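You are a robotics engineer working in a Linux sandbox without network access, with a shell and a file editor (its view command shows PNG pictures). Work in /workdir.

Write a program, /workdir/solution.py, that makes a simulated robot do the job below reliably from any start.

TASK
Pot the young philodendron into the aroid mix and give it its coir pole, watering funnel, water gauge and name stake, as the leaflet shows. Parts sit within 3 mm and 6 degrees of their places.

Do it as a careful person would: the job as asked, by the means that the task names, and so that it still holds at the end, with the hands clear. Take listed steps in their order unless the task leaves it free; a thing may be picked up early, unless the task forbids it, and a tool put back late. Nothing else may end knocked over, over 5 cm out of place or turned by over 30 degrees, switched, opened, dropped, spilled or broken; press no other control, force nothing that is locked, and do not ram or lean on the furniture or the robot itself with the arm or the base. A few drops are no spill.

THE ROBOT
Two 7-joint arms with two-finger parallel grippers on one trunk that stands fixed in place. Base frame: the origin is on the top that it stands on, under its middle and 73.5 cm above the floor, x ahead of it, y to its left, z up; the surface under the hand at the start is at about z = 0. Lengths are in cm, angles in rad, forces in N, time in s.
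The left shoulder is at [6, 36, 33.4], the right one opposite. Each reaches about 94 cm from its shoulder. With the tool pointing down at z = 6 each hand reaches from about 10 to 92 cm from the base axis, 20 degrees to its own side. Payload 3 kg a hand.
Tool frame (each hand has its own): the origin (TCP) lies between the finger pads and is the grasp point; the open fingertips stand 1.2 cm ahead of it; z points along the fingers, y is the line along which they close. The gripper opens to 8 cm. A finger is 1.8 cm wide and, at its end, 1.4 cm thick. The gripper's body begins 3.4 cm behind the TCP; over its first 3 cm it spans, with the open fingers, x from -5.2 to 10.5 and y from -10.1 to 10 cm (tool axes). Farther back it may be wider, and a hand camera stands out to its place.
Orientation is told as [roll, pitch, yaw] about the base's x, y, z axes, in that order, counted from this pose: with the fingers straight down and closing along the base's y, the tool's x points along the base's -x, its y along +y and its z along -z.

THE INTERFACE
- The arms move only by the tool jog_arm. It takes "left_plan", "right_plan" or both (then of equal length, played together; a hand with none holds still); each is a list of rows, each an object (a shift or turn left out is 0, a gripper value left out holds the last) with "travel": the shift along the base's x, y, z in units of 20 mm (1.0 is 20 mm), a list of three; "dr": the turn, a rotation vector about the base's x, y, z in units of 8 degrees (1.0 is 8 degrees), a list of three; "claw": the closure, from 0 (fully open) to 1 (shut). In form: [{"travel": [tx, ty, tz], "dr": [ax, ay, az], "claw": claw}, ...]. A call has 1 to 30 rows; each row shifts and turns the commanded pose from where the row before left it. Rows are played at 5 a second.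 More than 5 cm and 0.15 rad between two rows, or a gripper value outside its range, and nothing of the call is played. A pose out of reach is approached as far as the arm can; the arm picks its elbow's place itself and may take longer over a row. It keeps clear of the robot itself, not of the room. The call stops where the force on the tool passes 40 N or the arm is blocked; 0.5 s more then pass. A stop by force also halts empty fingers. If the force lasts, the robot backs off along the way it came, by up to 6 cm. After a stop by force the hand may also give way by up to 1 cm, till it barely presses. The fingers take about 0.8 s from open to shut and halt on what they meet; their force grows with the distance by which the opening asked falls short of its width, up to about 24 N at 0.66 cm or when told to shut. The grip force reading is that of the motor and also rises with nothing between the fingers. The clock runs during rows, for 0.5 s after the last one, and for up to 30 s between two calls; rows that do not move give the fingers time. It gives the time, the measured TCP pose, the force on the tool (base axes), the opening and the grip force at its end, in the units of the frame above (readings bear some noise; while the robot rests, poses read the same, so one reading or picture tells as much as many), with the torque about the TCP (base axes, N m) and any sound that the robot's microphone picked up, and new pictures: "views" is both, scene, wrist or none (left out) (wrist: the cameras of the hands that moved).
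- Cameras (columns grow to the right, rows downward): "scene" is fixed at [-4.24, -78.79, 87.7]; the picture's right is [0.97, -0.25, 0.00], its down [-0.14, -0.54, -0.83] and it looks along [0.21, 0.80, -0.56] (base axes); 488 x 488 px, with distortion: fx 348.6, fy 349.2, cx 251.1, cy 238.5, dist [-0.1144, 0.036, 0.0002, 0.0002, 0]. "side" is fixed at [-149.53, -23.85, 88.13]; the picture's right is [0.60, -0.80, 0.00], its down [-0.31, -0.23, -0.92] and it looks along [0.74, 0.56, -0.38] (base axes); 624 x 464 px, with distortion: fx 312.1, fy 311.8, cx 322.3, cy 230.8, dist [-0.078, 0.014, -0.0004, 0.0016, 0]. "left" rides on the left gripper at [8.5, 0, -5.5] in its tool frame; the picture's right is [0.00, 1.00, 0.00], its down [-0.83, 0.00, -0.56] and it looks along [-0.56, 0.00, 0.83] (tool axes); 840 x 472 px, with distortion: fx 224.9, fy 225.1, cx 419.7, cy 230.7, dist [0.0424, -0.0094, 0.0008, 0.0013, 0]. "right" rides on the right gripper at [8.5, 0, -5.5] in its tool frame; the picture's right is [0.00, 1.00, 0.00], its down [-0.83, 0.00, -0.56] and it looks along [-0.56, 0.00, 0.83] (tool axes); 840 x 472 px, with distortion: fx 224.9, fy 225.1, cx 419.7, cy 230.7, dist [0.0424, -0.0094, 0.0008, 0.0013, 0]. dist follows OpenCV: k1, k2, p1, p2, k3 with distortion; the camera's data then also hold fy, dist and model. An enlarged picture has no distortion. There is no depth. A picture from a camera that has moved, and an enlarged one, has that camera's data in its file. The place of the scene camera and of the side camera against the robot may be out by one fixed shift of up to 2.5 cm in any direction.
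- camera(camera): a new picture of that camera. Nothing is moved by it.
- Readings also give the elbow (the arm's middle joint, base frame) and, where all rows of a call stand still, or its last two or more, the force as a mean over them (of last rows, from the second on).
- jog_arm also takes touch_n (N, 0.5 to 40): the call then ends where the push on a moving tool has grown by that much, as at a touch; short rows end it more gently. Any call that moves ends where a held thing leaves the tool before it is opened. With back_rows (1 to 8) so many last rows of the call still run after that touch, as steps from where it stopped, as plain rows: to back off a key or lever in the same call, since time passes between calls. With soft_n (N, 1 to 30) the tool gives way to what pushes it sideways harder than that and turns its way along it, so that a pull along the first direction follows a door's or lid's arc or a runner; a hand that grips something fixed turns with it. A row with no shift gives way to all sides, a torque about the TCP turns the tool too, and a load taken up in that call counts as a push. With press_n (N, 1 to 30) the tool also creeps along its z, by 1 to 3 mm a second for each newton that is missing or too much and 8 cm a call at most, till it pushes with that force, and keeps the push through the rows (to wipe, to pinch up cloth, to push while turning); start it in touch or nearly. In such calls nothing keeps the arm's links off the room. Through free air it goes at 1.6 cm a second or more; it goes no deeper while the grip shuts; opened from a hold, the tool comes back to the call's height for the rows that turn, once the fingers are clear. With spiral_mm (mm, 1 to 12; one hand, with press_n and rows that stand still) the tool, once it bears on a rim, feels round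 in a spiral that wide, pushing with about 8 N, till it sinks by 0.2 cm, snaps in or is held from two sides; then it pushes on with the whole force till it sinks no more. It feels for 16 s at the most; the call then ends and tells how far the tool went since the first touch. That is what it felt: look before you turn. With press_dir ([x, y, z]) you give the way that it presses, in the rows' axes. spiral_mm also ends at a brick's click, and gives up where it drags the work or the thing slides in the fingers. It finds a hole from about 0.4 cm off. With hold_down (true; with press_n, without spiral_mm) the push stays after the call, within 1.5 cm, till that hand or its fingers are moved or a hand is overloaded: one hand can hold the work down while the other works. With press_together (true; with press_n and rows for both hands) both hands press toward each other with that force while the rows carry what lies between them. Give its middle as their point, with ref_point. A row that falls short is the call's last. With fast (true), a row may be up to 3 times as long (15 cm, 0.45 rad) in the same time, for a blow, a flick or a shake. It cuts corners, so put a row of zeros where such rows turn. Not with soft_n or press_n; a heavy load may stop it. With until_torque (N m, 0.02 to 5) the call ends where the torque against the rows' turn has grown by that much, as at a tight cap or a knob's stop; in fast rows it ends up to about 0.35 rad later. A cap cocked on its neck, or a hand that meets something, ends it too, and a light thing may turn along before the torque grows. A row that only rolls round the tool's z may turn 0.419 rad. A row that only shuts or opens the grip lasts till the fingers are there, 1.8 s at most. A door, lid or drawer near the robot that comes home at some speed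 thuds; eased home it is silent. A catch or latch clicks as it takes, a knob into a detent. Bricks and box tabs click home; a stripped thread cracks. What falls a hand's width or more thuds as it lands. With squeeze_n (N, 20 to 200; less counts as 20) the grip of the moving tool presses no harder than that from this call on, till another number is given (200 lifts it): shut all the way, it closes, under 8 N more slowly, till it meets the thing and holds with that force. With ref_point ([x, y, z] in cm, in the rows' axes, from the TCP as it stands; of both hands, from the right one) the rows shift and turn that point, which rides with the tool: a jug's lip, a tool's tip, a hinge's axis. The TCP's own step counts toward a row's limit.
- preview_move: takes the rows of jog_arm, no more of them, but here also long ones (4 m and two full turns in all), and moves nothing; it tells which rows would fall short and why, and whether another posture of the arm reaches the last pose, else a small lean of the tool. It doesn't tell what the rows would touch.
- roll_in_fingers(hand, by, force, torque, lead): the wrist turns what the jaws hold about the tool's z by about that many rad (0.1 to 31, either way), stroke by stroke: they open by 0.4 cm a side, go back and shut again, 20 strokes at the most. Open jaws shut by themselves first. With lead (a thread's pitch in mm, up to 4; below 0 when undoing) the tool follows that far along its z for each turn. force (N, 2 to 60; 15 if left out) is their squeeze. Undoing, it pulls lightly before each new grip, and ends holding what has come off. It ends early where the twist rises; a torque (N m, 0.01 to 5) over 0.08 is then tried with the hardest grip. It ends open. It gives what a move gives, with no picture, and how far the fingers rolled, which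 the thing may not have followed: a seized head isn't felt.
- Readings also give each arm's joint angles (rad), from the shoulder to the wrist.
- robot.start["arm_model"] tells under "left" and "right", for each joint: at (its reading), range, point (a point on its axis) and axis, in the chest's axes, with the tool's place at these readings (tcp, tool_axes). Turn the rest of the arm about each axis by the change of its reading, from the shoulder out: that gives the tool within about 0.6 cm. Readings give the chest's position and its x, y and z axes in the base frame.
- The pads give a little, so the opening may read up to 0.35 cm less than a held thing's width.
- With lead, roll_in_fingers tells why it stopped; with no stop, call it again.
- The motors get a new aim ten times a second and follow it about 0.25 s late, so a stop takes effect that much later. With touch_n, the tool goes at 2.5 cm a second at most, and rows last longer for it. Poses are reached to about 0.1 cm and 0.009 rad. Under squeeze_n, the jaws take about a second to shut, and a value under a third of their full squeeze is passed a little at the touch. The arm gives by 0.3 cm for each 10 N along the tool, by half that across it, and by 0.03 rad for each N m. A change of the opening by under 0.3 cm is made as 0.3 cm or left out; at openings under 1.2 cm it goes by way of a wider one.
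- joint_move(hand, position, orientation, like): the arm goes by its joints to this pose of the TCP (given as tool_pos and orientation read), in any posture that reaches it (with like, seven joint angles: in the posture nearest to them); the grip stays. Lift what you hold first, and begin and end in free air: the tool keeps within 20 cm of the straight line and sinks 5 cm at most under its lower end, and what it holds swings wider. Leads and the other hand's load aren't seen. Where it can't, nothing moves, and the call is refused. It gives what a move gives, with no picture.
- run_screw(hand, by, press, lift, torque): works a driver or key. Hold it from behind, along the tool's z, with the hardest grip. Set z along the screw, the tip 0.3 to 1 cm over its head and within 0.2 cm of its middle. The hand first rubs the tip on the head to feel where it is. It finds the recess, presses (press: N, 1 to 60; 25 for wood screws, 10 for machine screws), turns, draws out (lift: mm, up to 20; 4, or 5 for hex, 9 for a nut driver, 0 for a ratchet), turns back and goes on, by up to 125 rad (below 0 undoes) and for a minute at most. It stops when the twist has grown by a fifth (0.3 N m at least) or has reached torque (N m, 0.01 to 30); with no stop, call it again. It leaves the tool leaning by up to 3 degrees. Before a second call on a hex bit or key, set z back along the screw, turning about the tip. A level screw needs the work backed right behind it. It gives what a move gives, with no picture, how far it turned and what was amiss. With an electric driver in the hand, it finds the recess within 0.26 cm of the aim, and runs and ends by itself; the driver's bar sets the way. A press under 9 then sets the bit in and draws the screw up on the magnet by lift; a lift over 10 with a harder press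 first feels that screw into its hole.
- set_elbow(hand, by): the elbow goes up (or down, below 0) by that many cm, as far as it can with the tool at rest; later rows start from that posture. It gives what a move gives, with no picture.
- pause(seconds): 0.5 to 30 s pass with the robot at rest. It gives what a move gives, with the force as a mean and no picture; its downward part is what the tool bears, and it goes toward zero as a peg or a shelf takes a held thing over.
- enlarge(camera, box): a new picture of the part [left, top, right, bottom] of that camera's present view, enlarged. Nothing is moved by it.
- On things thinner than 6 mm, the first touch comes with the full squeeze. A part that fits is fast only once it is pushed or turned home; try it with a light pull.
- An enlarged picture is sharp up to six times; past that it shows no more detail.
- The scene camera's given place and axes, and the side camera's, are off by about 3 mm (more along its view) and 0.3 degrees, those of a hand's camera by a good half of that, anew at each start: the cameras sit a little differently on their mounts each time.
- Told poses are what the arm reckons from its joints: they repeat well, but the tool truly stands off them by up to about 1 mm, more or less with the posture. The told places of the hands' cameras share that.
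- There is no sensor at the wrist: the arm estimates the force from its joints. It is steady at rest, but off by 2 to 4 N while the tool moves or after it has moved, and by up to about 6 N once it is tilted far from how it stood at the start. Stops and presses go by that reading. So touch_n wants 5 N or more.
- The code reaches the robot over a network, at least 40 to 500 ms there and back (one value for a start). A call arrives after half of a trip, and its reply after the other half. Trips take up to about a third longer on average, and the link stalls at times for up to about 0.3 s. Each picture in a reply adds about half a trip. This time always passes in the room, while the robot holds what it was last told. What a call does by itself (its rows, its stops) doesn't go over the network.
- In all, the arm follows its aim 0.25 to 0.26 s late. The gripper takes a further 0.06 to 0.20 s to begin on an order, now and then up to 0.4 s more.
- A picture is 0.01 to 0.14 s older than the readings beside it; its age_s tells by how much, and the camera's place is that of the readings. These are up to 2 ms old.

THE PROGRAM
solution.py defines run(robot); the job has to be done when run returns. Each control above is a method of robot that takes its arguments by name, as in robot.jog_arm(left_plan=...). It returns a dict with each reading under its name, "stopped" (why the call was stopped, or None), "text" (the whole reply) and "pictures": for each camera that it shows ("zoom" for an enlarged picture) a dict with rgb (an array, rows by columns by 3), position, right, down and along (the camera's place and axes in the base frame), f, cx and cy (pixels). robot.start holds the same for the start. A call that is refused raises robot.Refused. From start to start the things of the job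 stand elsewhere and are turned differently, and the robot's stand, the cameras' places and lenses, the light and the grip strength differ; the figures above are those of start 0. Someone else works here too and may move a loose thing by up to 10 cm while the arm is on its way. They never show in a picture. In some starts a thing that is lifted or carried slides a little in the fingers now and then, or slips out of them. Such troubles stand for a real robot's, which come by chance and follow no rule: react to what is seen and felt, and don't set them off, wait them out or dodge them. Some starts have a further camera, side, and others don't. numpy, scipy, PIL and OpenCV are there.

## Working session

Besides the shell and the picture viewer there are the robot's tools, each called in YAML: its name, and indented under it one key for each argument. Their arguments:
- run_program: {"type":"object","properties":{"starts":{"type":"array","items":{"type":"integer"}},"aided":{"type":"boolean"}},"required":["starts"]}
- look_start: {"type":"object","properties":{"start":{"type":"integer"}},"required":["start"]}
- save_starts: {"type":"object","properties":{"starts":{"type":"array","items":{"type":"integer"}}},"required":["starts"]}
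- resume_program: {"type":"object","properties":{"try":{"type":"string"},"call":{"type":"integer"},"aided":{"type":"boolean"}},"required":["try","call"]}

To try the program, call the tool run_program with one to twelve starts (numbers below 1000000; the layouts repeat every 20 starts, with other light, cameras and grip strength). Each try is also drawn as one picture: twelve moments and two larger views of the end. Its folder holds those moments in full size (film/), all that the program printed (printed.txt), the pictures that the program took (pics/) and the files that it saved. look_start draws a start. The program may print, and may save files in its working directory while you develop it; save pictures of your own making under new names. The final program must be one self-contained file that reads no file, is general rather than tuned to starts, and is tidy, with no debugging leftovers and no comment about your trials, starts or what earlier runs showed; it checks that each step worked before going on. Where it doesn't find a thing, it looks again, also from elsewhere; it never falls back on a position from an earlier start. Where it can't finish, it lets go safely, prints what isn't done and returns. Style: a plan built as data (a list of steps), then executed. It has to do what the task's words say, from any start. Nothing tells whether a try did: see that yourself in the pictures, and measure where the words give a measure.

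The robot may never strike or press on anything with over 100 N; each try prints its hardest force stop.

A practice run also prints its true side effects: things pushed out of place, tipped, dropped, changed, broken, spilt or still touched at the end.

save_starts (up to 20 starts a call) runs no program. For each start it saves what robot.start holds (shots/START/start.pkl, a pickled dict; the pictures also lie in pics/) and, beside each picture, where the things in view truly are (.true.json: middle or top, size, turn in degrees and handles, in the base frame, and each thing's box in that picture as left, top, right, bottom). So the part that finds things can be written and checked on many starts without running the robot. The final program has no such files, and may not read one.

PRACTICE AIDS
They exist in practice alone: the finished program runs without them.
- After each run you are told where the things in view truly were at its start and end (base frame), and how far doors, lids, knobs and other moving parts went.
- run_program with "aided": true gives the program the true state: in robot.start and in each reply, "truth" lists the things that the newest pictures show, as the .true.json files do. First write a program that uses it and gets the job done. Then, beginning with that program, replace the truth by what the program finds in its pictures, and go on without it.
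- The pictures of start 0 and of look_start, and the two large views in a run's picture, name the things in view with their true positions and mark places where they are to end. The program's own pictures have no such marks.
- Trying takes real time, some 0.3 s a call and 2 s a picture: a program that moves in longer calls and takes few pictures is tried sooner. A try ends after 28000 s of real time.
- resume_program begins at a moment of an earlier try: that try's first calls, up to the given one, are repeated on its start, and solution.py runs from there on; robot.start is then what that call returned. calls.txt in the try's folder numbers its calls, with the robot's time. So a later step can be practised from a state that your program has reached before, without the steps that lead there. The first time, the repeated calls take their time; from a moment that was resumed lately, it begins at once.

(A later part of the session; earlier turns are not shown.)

```bash
cd /workdir; ls; ls dev dev/src dev/src/old; wc -l dev/src/*.py; cat dev/src/1_geometry.py dev/src/2_shapes.py
```

```text
dev
pics
runs
shots
solution.py
start0
view
dev:
base.py
cal.pkl
cal_old.pkl
col.pkl
data.py
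geo.py
joint.py
layouts.pkl
m0.npy
mont.py
src
t_blocks.py
t_cal.py
t_col.py
t_col2.py
t_det.py
t_hand.py
t_hand2.py
t_hand3.py
t_ik.py
t_joint1.py
t_joint2.py
t_pad.py
t_par.py
t_parts.py
t_place.py
t_plan.py
t_self.py
t_stem.py

dev/src:
1_geometry.py
2_shapes.py
3_vision.py
4_hand.py
5_bench.py
old

dev/src/old:
1_geometry.py
2_shapes.py
3_view_min.py
3_vision.py
4_hand.py
5_bench.py
6_job_aided.py
x_probe.py
   85 dev/src/1_geometry.py
  182 dev/src/2_shapes.py
  340 dev/src/3_vision.py
  204 dev/src/4_hand.py
  157 dev/src/5_bench.py
  968 total
"""Pots a young philodendron and fits its water gauge, name stake, coir pole and funnel.

Lengths are in cm and angles in rad. A pose is a 4 x 4 matrix; a stance is the tool's
[x, y, z, roll, pitch, yaw], with the yaw counted on past half a turn as the wrist does.
"""
import copy
import math
from collections import namedtuple

import cv2
import numpy as np
from scipy.spatial.transform import Rotation

DEG = math.pi / 180
FINGERS_DOWN = np.diag([-1.0, 1.0, -1.0, 1.0])


class Trouble(Exception):
    """A try at a step did not work out."""


# ---------------------------------------------------------------- geometry

def pose(x=0.0, y=0.0, z=0.0, roll=0.0, pitch=0.0, yaw=0.0):
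    matrix = np.eye(4)
    matrix[:3, :3] = Rotation.from_euler('xyz', [roll, pitch, yaw]).as_matrix()
    matrix[:3, 3] = x, y, z
    return matrix


def nudge(step):
    """The pose of a shift and a rotation vector."""
    matrix = np.eye(4)
    matrix[:3, :3] = cv2.Rodrigues(np.array(step[3:], float))[0]
    matrix[:3, 3] = step[:3]
    return matrix


def inverse(matrix):
    return np.linalg.inv(matrix)


def moved(matrix, points):
    """Points carried by a pose, or by each of a stack of poses."""
    return points @ np.swapaxes(matrix[..., :3, :3], -1, -2) + matrix[..., None, :3, 3]


def tilt(matrix):
    return math.acos(np.clip(matrix[2, 2], -1, 1))


def heading(matrix):
    return math.atan2(matrix[1, 0] - matrix[0, 1], matrix[0, 0] + matrix[1, 1])


def wrapped(angle, around=0.0):
    return (angle - around + math.pi) % math.tau - math.pi + around


def apart(a, b):
    return float(np.linalg.norm(a[:3, 3] - b[:3, 3]))


def tool_poses(stances):
    stances = np.atleast_2d(stances)
    matrices = np.tile(np.eye(4), (len(stances), 1, 1))
    matrices[:, :3, :3] = Rotation.from_euler('xyz', stances[:, 3:]).as_matrix()
    matrices[:, :3, 3] = stances[:, :3]
    return matrices @ FINGERS_DOWN


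def raised(stance, by):
    return stance + np.array([0, 0, by, 0, 0, 0])


def backed(stance, by):
    """The stance drawn back along the fingers."""
    return stance - np.r_[by * tool_poses(stance)[0, :3, 2], 0, 0, 0]


def lattice(low, high, spacing):
    """Points on the faces of a box."""
    axes = [np.linspace(a, b, max(2, math.ceil((b - a) / spacing) + 1)) for a, b in zip(low, high)]
    points = np.stack(np.meshgrid(*axes), -1).reshape(-1, 3)
    return points[(np.isclose(points, low) | np.isclose(points, high)).any(1)]


# ---------------------------------------------------------------- the things

Piece = namedtuple('Piece', 'colour points bulk sharp', defaults=(True,))

# A grip: the point held, how far ahead of the TCP it lies, the tool's headings and its liked, least
# and most pitch (degrees, in the thing's axes), the opening to come and go with, and the width held.
Grip = namedtuple('Grip', 'point ahead headings pitches opening release width')

ANY_HEADING = tuple(range(0, 360, 15))


class Shape:
    """A thing as convex pieces, with z up from its foot.

    Its mark is a colour and a radius to spot it by; falls are the headings it can tip over to.
    """

    def __init__(self, name, pieces, mark=None, grips=(), falls=(0,), is_round=False, is_soft=False):
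        self.name, self.pieces, self.mark, self.grips, self.falls = name, pieces, mark, grips, falls
        self.is_round, self.is_soft = is_round, is_soft
        self.points = np.concatenate([piece.points for piece in pieces])
        self.middle = (self.points.min(0) + self.points.max(0)) / 2

    def above(self, height):
        """The shape without what lies under a height."""
        pieces = [piece._replace(points=np.maximum(piece.points, (-99, -99, height)))
                  for piece in self.pieces if piece.points[:, 2].max() > height]
        return Shape(self.name, pieces, self.mark, is_round=self.is_round)

    def skin(self):
        halves = [np.split(piece.points, 2) for piece in self.pieces]
        return np.concatenate([np.linspace(*pair, 7).reshape(-1, 3) for pair in halves])


def drum(colour, low, high, radius, top_radius=None, at=(0.0, 0.0)):
    """An upright cylinder or cone; a disc where low and high are the same."""
    top_radius = top_radius or radius
    turn = np.linspace(0, math.tau, 48 if radius > 3 else 32, endpoint=False)
    rings = [np.stack([at[0] + r * np.cos(turn), at[1] + r * np.sin(turn), np.full(len(turn), h)], 1)
             for h, r in sorted({(low, radius), (high, top_radius)})]
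    bulk = [(*at, low + (high - low) * t, radius + (top_radius - radius) * t)
            for t in np.linspace(0, 1, math.ceil((high - low) / 2) + 1)]
    return Piece(colour, np.concatenate(rings), np.array(bulk))


def block(colour, low, high, size, at=(0.0, 0.0)):
    corners = np.array([(at[0] + sx * size[0] / 2, at[1] + sy * size[1] / 2, h)
                        for h in sorted({low, high}) for sx in (-1, 1) for sy in (-1, 1)])
    bulk = np.unique(lattice(corners.min(0), corners.max(0), 2.0), axis=0)
    return Piece(colour, corners, np.c_[bulk, np.full(len(bulk), 0.2)])


def stalk(start, end, radius):
    ring = drum('stalk', 0, 0, radius).points[::4]
    bulk = np.c_[np.linspace(start, end, 4), np.full(4, radius)]
    return Piece('stalk', np.r_[ring + start, ring + end], bulk)


def leaf(base, tip, side, arch):
    along = np.linspace(0, 1, 12)[:, None] ** 1.3
    rib = base + along * np.subtract(tip, base) + np.sin(math.pi * along) * arch
    half = np.abs(np.sin(math.pi * along ** 0.61)) ** 0.85 * side
    rim = np.concatenate([rib + half, (rib - half)[1:-1]])
    return Piece('leaf', rim, np.c_[rim[1::2], np.full(len(rim[1::2]), 0.3)])


SOIL_HEIGHT = 8.53
BOARD_THICKNESS = 0.9

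PLANTER = Shape('planter', (
    drum('glaze', 0, 9.08, 6.5, 7.5)._replace(sharp=False),
    drum('rim', 9.08, 9.08, 7.5),
    drum('soil', 9.1, 9.1, 6.98),
    drum('hole', 8.5, 8.5, 2.31, at=(0, -3.1)),
    drum('white', SOIL_HEIGHT, SOIL_HEIGHT, 0.96, at=(4.8, 1.6)),
    drum('hole', SOIL_HEIGHT, SOIL_HEIGHT, 0.61, at=(4.8, 1.6)),
    block('white', SOIL_HEIGHT, SOIL_HEIGHT, (1.73, 0.95), at=(-4.7, 1.2)),
    block('hole', SOIL_HEIGHT, SOIL_HEIGHT, (1.21, 0.46), at=(-4.7, 1.2)),
    drum('green', 8.5, 8.93, 2.0, at=(0, 3.4)),
    drum('green', 8.93, 10.85, 0.7, at=(0, 3.4)),
), ('soil', 5.0))

PLANT = Shape('philodendron', (
    drum('pot', 0, 4.74, 1.97, 2.38),
    drum('soil', 4.74, 4.74, 2.24),
    stalk((0.03, -0.25, 4.6), (-0.04, -0.1, 9.63), 0.32),
    leaf((-0.01, -1.69, 9.4), (-1.05, -5.8, 9.86), (1.64, -0.56, 0.06), (-0.27, -0.07, 0.04)),
    leaf((1.24, -0.92, 10.47), (4.65, -3.28, 10.91), (0.89, 1.37, 0.01), (0.24, -0.11, 0.34)),
    leaf((-1.23, -0.62, 10.88), (-5.38, -1.94, 12.36), (0.46, -1.65, 0.02), (-0.12, 0.1, 0.55)),
    leaf((0.13, -0.34, 12.73), (0.62, -3.57, 15.13), (1.27, 0.19, 0.07), (-0.06, 0.02, 0.44)),
), ('leaf', 2.5), (
    Grip((0.25, -1.5, 13.7), 0, (287,), (10, -10, 25), 4.4, 4.0, 2.6),
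    Grip((0.25, -1.5, 13.7), 0, (287, 107), (10, -50, 50), 4.4, 4.0, 2.6),
), falls=ANY_HEADING[::2], is_soft=True)

GAUGE = Shape('water gauge', (
    drum('white', 0, 2.66, 0.59),
    drum('white', 2.66, 3.47, 1.01),
    drum('clear', 3.47, 7.5, 0.81),
    drum('red', 4.26, 4.87, 0.5),
), ('red', 0.5), (
    Grip((0, 0, 6.4), 0, ANY_HEADING, (10, -50, 55), 4.0, 3.0, 1.6),
), is_round=True)

STAKE = Shape('name stake', (
    block('bamboo', 0, 5.0, (1.2, 0.42)),
    block('bamboo', 5.0, 7.05, (3.5, 0.42)),
), ('bamboo', 1.0), (
    Grip((-0.3, 0, 6.2), 0, (0, 180), (20, -55, 60), 2.4, 1.6, 0.42),
), falls=(90,))

POLE = Shape('pole section', (
    drum('coir', 0, 6.95, 2.15),
    drum('clay', 6.95, 6.95, 2.14),
    drum('green', 6.95, 8.86, 0.7),
), ('coir', 2.0), (
    Grip((0, 0, 6.2), 0, ANY_HEADING, (10, -50, 55), 6.8, 5.6, 4.2),
), is_round=True)

FUNNEL = Shape('funnel', (
    drum('green', 0, 2.45, 1.58),
    drum('green', 2.45, 4.79, 1.6, 2.58),
    drum('shade', 4.79, 4.79, 2.26),
), ('green', 2.0), (
    Grip((0, 0, 1.85), 0, ANY_HEADING, (0, -5, 5), 7.4, 7.0, 3.2),
), is_round=True)

HOLDER = Shape('stake holder', (block('wood', 0, 2.55, (5.0, 3.0)),), ('wood', 1.5))
REST = Shape('drilled block', (block('wood', 0, 2.55, (4.0, 4.0)), drum('hole', 2.55, 2.55, 0.7)), ('wood', 1.5))
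BOARD = Shape('board', (block('board', 0, 0, (88.0, 32.5)),))


class Seat(namedtuple('Seat', 'base offset depth')):
    """A place on another thing, and how deep a part goes in or on there."""

    @property
    def at(self):
        return self.base.at @ self.offset


class Thing:
    """A shape, the pose of its foot and, if it has one, its seat."""

    def __init__(self, shape, at, seat=None):
        self.shape, self.at, self.seat = shape, at, seat

    @property
    def points(self):
        return moved(self.at, self.shape.points)

    @property
    def middle(self):
        return moved(self.at, self.shape.middle[None])[0]

    @property
    def fallen(self):
        return tilt(self.at) > 10 * DEG

    def columns(self):
        """Rows of x, y, top and radius: what a hand coming from above has to miss."""
        bulk = np.concatenate([piece.bulk for piece in self.shape.pieces])
        points = moved(self.at, bulk[:, :3])
        points[:, 2] += bulk[:, 3] * math.sin(tilt(self.at))
        return np.c_[points, bulk[:, 3]]


# ---------------------------------------------------------------- the plan

# A step: the part, what it goes on, its place in that thing's axes, and how deep it goes in or on.
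Step = namedtuple('Step', 'title shape base offset depth')

PLAN = (
    Step('plant in its pocket', PLANT, PLANTER, pose(0, -3.12, 5.6), 2.9),
    Step('water gauge in the ring', GAUGE, PLANTER, pose(4.8, 1.6, 5.8), 2.75),
    Step('name stake in the slot', STAKE, PLANTER, pose(-4.7, 1.2, 5.6), 2.95),
    Step('first pole section', POLE, PLANTER, pose(0, 3.4, 9.0), 2.0),
    Step('second pole section', POLE, POLE, pose(z=7.0), 2.0),
    Step('third pole section', POLE, POLE, pose(z=7.0), 2.0),
    Step('funnel on the pole', FUNNEL, POLE, pose(z=7.0), 2.0),
)
```

```bash
cd /workdir; cat dev/src/3_vision.py
```

```text
# ---------------------------------------------------------------- seeing

# Logs of red / green, blue / green and brightness, each against the board's; then their spreads.
COLOURS = {
    'board': (0.00, -0.01, -0.10, 0.012, 0.025, 0.35),
    'table': (0.26, -0.24, -0.15, 0.02, 0.03, 0.30),
    'wood': (0.255, -0.185, -0.20, 0.025, 0.04, 0.38),
    'bamboo': (0.205, -0.24, -0.15, 0.03, 0.06, 0.38),
    'white': (0.07, 0.08, 0.05, 0.028, 0.03, 0.38),
    'clear': (0.04, 0.06, -0.20, 0.04, 0.03, 0.25),
    'red': (0.59, 0.05, -0.42, 0.18, 0.05, 0.30),
    'coir': (0.29, -0.18, -1.10, 0.05, 0.07, 0.32),
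    'clay': (0.38, -0.16, -0.96, 0.045, 0.05, 0.36),
    'pot': (0.21, -0.045, -1.05, 0.07, 0.06, 0.42),
    'soil': (0.26, -0.02, -0.95, 0.10, 0.075, 0.45),
    'hole': (0.17, 0.03, -1.60, 0.08, 0.12, 0.60),
    'leaf': (-0.50, -0.73, -1.05, 0.16, 0.30, 0.38),
    'stalk': (-0.16, -0.56, -1.27, 0.07, 0.15, 0.30),
    'green': (-0.30, -0.19, -0.87, 0.085, 0.07, 0.40),
    'shade': (-0.43, -0.26, -1.40, 0.12, 0.08, 0.35),
    'rim': (-0.42, 0.16, -0.27, 0.085, 0.03, 0.25),
    'glaze': (-0.19, 0.02, -0.58, 0.07, 0.03, 0.28),
}
UNSEEN = 0.2


def camera_pose(picture):
    matrix = np.eye(4)
    matrix[:3, :3] = np.stack([picture['right'], picture['down'], picture['along']], 1)
    matrix[:3, 3] = picture['position']
    return matrix


def fill(canvas, pixels, value):
    """Paints the convex hull of some pixels and gives the indices of its corners."""
    pixels = np.clip(pixels, -4000, 4000).astype(np.float32)
    corners = cv2.convexHull(pixels, returnPoints=False)[:, 0]
    cv2.fillConvexPoly(canvas, np.round(pixels[corners] * 16).astype(np.int32), value, shift=4)
    return corners


class View:
    """An enlarged picture from a hand's camera."""

    def __init__(self, picture, hand):
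        self.hand = hand
        self.told = camera_pose(picture)
        self.focal = picture['f']
        self.centre = np.array([picture['cx'], picture['cy']])
        self.rgb = picture['rgb'].astype(np.float32)
        self.likenesses = {}
        self.hidden = np.zeros(self.rgb.shape[:2], np.uint8)
        for low, high in hand_boxes(hand.width)[:5]:
            corners = lattice(np.maximum(low, (-9, -99, -6)), high, 99)
            fill(self.hidden, self.pixels(moved(inverse(hand.lens), corners)), 1)
        self.hidden = cv2.dilate(self.hidden, np.ones((5, 5), np.uint8), iterations=1 + int(self.focal / 300))

    @property
    def camera(self):
        return self.told @ self.hand.correction

    def pixels(self, points):
        """Where points given in the camera's axes show."""
        return points[..., :2] / np.maximum(points[..., 2:], 0.5) * self.focal + self.centre

    def cover(self, things):
        """This view without the part that these things take up."""
        view = copy.copy(self)
        view.likenesses = {}
        for thing in things:
            seen = inverse(self.camera) @ thing.at
            mask = np.zeros_like(self.hidden)
            for piece in thing.shape.pieces:
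                points = moved(seen, piece.points)
                if points[:, 2].min() > 1:
                    fill(mask, self.pixels(points), 1)
            view.hidden = view.hidden | cv2.dilate(mask, np.ones((7, 7), np.uint8))
        return view

    def shows(self, points):
        """The share of some points that is in the picture and not hidden."""
        pixels = np.round(self.pixels(moved(inverse(self.camera), points))).astype(int)
        pixels = pixels[((pixels >= 0) & (pixels < self.hidden.shape[::-1])).all(1)]
        return (self.hidden[pixels[:, 1], pixels[:, 0]] == 0).sum() / len(points)

    def board_colour(self):
        """The middle colour of all that is grey-green in the picture."""
        logs = np.log(cv2.GaussianBlur(self.rgb, (0, 0), 2.0) + 5)[self.hidden == 0]
        tint = logs[:, (0, 2)] - logs[:, 1:2]
        middle, wide = np.array([-0.04, -0.16]), np.array([0.11, 0.14])
        for _ in range(3):
            near = (np.abs(tint - middle) < wide).all(1)
            if near.sum() < 2000:
                return None
            middle, wide = np.median(tint[near], axis=0), np.array([0.03, 0.05])
        return np.median(logs[near], axis=0)

    def paint(self, shape, seen, corner=(0, 0), size=None, shrink=1):
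        """A map of which piece shows where (counted from 1), and each piece's outline."""
        eye = inverse(seen)[2, 3]
        order = sorted(range(len(shape.pieces)), key=lambda i: (
            shape.pieces[i].colour != 'clear', i if shape.pieces[i].points[-1, 2] < eye else 99 - i))
        labels = np.zeros(self.hidden.shape if size is None else size[::-1], np.uint8)
        outlines = {}
        for i in order:
            points = shape.pieces[i].points
            pixels = (self.pixels(moved(seen, points)) + 0.5) / shrink - 0.5 - corner
            outlines[i] = points[fill(labels, pixels, i + 1)]
        return labels, outlines

    def ray(self, pixel, height):
        """The point at a height that shows at a pixel."""
        way = self.camera[:3, :3] @ np.r_[(pixel - self.centre) / self.focal, 1]
        return self.camera[:3, 3] + way * (height - self.camera[2, 3]) / min(way[2], -0.05)

    def likeness(self, colour, shrink):
        """For each pixel of the shrunk picture, how well the colour explains it, from 0 to 1."""
        if shrink not in self.likenesses:
            small = cv2.resize(cv2.GaussianBlur(self.rgb, (0, 0), 1.0), None, fx=1 / shrink, fy=1 / shrink,
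                               interpolation=cv2.INTER_AREA)
            logs = np.log(small + 5) - self.hand.board_colour
            tint = np.dstack([logs[..., 0] - logs[..., 1], logs[..., 2] - logs[..., 1], logs.mean(2)])
            odds = np.array([-np.log(model[3:]).sum() - 4 * np.log1p((((tint - model[:3]) / model[3:]) ** 2).sum(2) / 5)
                             for model in COLOURS.values()])
            maps = np.exp(0.4 * (odds - odds.max(0))).astype(np.float32)
            maps[:, cv2.resize(self.hidden, small.shape[1::-1], interpolation=cv2.INTER_NEAREST) > 0] = UNSEEN
            self.likenesses[shrink] = dict(zip(COLOURS, maps))
        return self.likenesses[shrink][colour]

    def spots(self, colour, radius, level):
        """Pixels at the middle of patches of a colour that are about that wide, the clearest first."""
        size = radius * self.focal / (self.camera[2, 3] - level - 3)
        shrink = 2 if size < 20 else 4
        likeness = self.likeness(colour, shrink)
        near, far = (cv2.GaussianBlur(likeness, (0, 0), k * size / shrink) for k in (0.6, 2.0))
        patch = near - far
        window = np.ones((2 * int(size / shrink) + 1,) * 2, np.uint8)
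        rows, columns = np.nonzero((patch == cv2.dilate(patch, window)) & (patch > 0.1))
        order = np.argsort(-patch[rows, columns])
        return np.c_[columns, rows][order] * shrink + (shrink - 1) / 2

    def match(self, shape, at, slack):
        """How well the colours show a shape within slack (cm) of a pose, and where they show it best."""
        seen = inverse(self.camera) @ at
        points = moved(seen, shape.points)
        if points[:, 2].min() < 1.5:
            return 0.0, at
        scale = self.focal / points[:, 2].mean()
        pixels = self.pixels(points)
        shrink = 2 if np.ptp(pixels, axis=0).max() < 200 else 4
        band, play = max(2, round(0.5 * scale / shrink)), math.ceil(slack * scale / shrink)
        limit = np.array(self.hidden.shape[::-1])
        if (pixels.max(0) < 0).any() or (pixels.min(0) > limit).any():
            return 0.0, at
        pixels = np.clip(pixels, -limit, 2 * limit)
        corner = np.floor(pixels.min(0) / shrink).astype(int) - band - 1
        size = np.ceil(pixels.max(0) / shrink).astype(int) + band + 2 - corner
        labels = self.paint(shape, seen, corner, size, shrink)[0]
        around = (cv2.dilate(labels, np.ones((2 * band + 1,) * 2, np.uint8)) > 0) & (labels == 0)
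        colours = [piece.colour for piece in shape.pieces]
        crop = np.array([[1, 0, play - corner[0]], [0, 1, play - corner[1]]], float)
        scores, weights = np.zeros((2 * play + 1,) * 2), 1e-6
        for colour in set(colours):
            inside = np.array([False] + [other == colour for other in colours])[labels]
            if inside.sum() > 3:
                template = (inside / inside.sum() - around / max(1, around.sum())).astype(np.float32)
                part = cv2.warpAffine(self.likeness(colour, shrink), crop, (size + 2 * play).tolist(),
                                      flags=cv2.INTER_NEAREST, borderValue=UNSEEN)
                scores += math.sqrt(inside.sum()) * cv2.matchTemplate(part, template, cv2.TM_CCORR)
                weights += math.sqrt(inside.sum())
        shift = np.array(np.unravel_index(scores.argmax(), scores.shape)[::-1]) - play
        middle = moved(at, shape.middle[None])[0]
        step = self.ray(self.pixels(moved(seen, shape.middle[None])[0]) + shift * shrink, middle[2]) - middle
        return scores.max() / weights, pose(*step) @ at

    def contour(self, shape, seen):
        """Points of the thing on the edges that should show, with their pixels and normals."""
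        labels, outlines = self.paint(shape, seen)
        colours = np.array([''] + [piece.colour for piece in shape.pieces])
        rank = np.zeros(len(colours), int)
        rank[np.array(list(outlines)) + 1] = np.arange(1, len(colours))
        size = np.array(labels.shape[::-1])
        found = []
        for i, corners in outlines.items():
            if not shape.pieces[i].sharp or len(corners) < 3:
                continue
            ring = np.r_[corners, corners[:1]]
            sides = np.diff(self.pixels(moved(seen, ring)), axis=0)
            lengths = np.linalg.norm(sides, axis=1) + 1e-9
            ends = np.cumsum(lengths)
            along = np.linspace(0, ends[-1], int(np.clip(ends[-1] / 5, 24, 150)), endpoint=False) + 0.1
            side = np.minimum(np.searchsorted(ends, along), len(ends) - 1)
            share = 1 - (ends[side] - along) / lengths[side]
            points = ring[side] + share[:, None] * (ring[side + 1] - ring[side])
            pixels = self.pixels(moved(seen, points))
            normals = sides[side][:, ::-1] * (1, -1) / lengths[side, None]
            keep = ((pixels > 4) & (pixels < size - 5)).all(1)
            points, pixels, normals = points[keep], pixels[keep], normals[keep]
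            inner, outer = (np.round(pixels + step * normals).astype(int).T[::-1] for step in (-1.5, 2.5))
            inside, outside = labels[tuple(inner)], labels[tuple(outer)]
            keep = (inside == i + 1) & (rank[outside] < rank[i + 1]) & (colours[outside] != colours[i + 1])
            keep &= self.hidden[tuple(outer)] + self.hidden[tuple(inner)] == 0
            found.append(np.c_[points, pixels, normals, np.full(len(points), i)][keep])
        return np.split(np.concatenate(found + [np.zeros((0, 8))]), (3, 5, 7), axis=1)

    def edges(self, pixels, normals, reach):
        """How far out along each normal the picture's edge lies, and how clear it is."""
        step = max(0.5, reach / 8)
        across = np.arange(-13, 14) * step
        tangents = normals[:, ::-1] * (1, -1)
        spots = (pixels[:, None, None] + across[:, None, None] * normals[:, None, None]
                 + np.arange(-3, 4)[:, None] * max(1.0, step * 0.7) * tangents[:, None, None])
        spots = spots.reshape(len(pixels), -1, 2).astype(np.float32)
        smooth = cv2.GaussianBlur(self.rgb, (0, 0), max(0.7, step * 0.7))
        profile = cv2.remap(smooth, spots, None, cv2.INTER_LINEAR, borderMode=cv2.BORDER_REPLICATE)
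        profile = np.log(profile.reshape(len(pixels), len(across), 7, 3).mean(2) + 25)
        change = sum(weight * (profile[:, 4 + k:23 + k] - profile[:, 4 - k:23 - k])
                     for k, weight in ((1, 0.3), (2, 0.35), (3, 0.2), (4, 0.1)))
        grey = change.mean(2, keepdims=True)
        strength = np.sqrt(grey[..., 0] ** 2 + 3 * ((change - grey) ** 2).sum(2))
        middle = strength[:, 1:-1]
        peaks = middle * ((middle >= strength[:, :-2]) & (middle >= strength[:, 2:]))
        best = (peaks * np.exp(-0.5 * (across[5:-5] / (0.7 * reach)) ** 2)).argmax(1)
        rows = np.arange(len(pixels))
        before, peak, after = (strength[rows, best + k] for k in range(3))
        offset = across[5 + best] + step * np.clip(0.5 * (after - before) / (2 * peak - before - after + 1e-6), -1, 1)
        clarity = peaks[rows, best]
        return offset, clarity ** 2 / (clarity ** 2 + 0.08 ** 2)


Fit = namedtuple('Fit', 'values support')


def fit_edges(views, shape, seen, values, spread, reach=0.35, rounds=6):
    """Moves a model's outline onto the edges in the pictures.

    seen(values, view) is the pose of the shape in a view's camera. The values are held near
    their first guess by their spread. Edges are sought within reach (cm), then ever closer.
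    """
    first, values, spread = np.array(values, float), np.array(values, float), np.array(spread, float)
    support = 0.0
    for turn in range(rounds):
        slopes, offsets, weights, scales = [], [], [], []
        for view in views:
            now = seen(values, view)
            points, pixels, normals, _ = view.contour(shape, now)
            if len(points) < 5:
                continue
            size = view.focal / np.median(moved(now, points)[:, 2])
            span = max(4.0, size * max(0.09, reach * 0.6 ** turn))
            offset, weight = view.edges(pixels, normals, span)
            trials = [view.pixels(moved(seen(values + 1e-4 * unit, view), points)) for unit in np.eye(len(values))]
            slopes.append(np.einsum('knd,nd->nk', (np.array(trials) - pixels) / 1e-4, normals))
            offsets.append(offset), weights.append(weight), scales.append(np.full(len(offset), span / 4))
        if not slopes:
            return Fit(values, 0.0)
        slopes, offsets, weights, scales = map(np.concatenate, (slopes, offsets, weights, scales))
        change = np.zeros(len(values))
        for widen in (3, 2, 1.5, 1, 1, 1):
            trust = weights / (1 + ((offsets - slopes @ change) / (scales * widen)) ** 2) ** 1.5
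            rows = slopes * (trust / scales ** 2 / 4)[:, None]
            normal = rows.T @ slopes + np.diag(spread ** -2.0)
            change = np.linalg.solve(normal, rows.T @ offsets + (first - values) / spread ** 2)
        values += change
        support = float(trust.mean())
    return Fit(values, support)


def turned(shape, at, turn):
    """A pose turned about the shape's middle by a rotation vector in the base's axes."""
    middle = pose(*moved(at, shape.middle[None])[0])
    return middle @ nudge([0, 0, 0, *turn]) @ inverse(middle) @ at


def grounded(shape, at, level):
    return pose(z=level - moved(at, shape.points)[:, 2].min()) @ at


def postures(shape, fallen):
    """The ways a shape stands on a level top, or lies after it has tipped over."""
    if not fallen:
        return [pose(yaw=yaw * DEG) for yaw in (ANY_HEADING[:1] if shape.is_round else ANY_HEADING)]
    heights, lying = shape.points[:, 2], []
    for side in np.radians(shape.falls):
        out = shape.points[:, :2] @ (math.cos(side), math.sin(side))
        angle = np.arctan2(heights, out - out[heights < 0.01].max())[heights > 1].min()
        lying += [pose(pitch=angle, yaw=yaw * DEG) @ pose(yaw=-side) for yaw in ANY_HEADING]
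    return lying


def search(view, shape, spot, level, fallen=False):
    """The best pose, and its score, for a shape whose mark shows at a spot."""
    marked = np.concatenate([piece.points for piece in shape.pieces if piece.colour == shape.mark[0]])
    trials = []
    for posture in postures(shape, fallen):
        at = grounded(shape, posture, level)
        mark = moved(at, marked).mean(0)
        trials.append(view.match(shape, pose(*(view.ray(spot, mark[2]) - mark)) @ at, 1.0 + shape.mark[1] * 0.6))
    axes = np.eye(3) if fallen else np.eye(3)[2:] * (not shape.is_round)
    climbed = []
    for _, at in sorted(trials, key=lambda trial: -trial[0])[:3 if fallen else 1]:
        best = view.match(shape, at, 0.8)
        for step in (10, 10, 5, 5, 2.5) if fallen else (7, 3.5):
            for turn in np.r_[axes, -axes] * step * DEG:
                trial = view.match(shape, grounded(shape, turned(shape, best[1], turn), level), 0.8)
                best = trial if trial[0] > best[0] else best
        climbed.append(best)
    return max(climbed, key=lambda trial: trial[0])


def locate(views, shape, at, spread, reach=0.35):
    """Refines a pose by the edges; spread is its doubt along and about the base's axes."""
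    foot = pose(*at[:3, 3])
    rest = inverse(foot) @ at
    fit = fit_edges(views, shape, lambda values, view: inverse(view.camera) @ foot @ nudge(values) @ rest,
                    np.zeros(6), np.maximum(spread, 1e-4), reach)
    return fit.support, foot @ nudge(fit.values) @ rest


def locate_held(view, shape, at):
    """Refines the pose, in the tool's axes, of a thing that can slide and swing between the pads.

    A soft thing is drawn together between them, which is allowed for and then left out.
    """
    def seen(values, _):
        return inverse(view.hand.lens) @ np.diag([1, values[6], 1, 1]) @ nudge(values[:6]) @ at

    def in_plane(values):
        return nudge(values[:6] * (1, 0, 1, 0, 1, 0)) @ at

    squash = min(1.0, view.hand.width / 2.3) if shape.is_soft else 1.0
    spread = (0.3, 0.15, 0.3, 0.1, 0.12, 0.15, 0.1) if shape.is_soft else (0.3, 0.05, 0.3, 0.01, 0.1, 0.01, 1e-4)
    down = -inverse(view.hand.tool)[:3, 2]
    best = fit_edges([view], shape, seen, [0] * 6 + [squash], spread, reach=0.25)
    for slide, swing in ((0, 0), (0.5, 0), (1.1, 0), (0, 0.12), (0, -0.12), (0.5, 0.25), (0.5, -0.25)):
        fit = fit_edges([view], shape, seen, [*slide * down, 0, swing, 0, squash], spread, reach=0.5, rounds=7)
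        best = fit if fit.support > best.support + 0.04 else best
    return best.support, in_plane(best.values)
```

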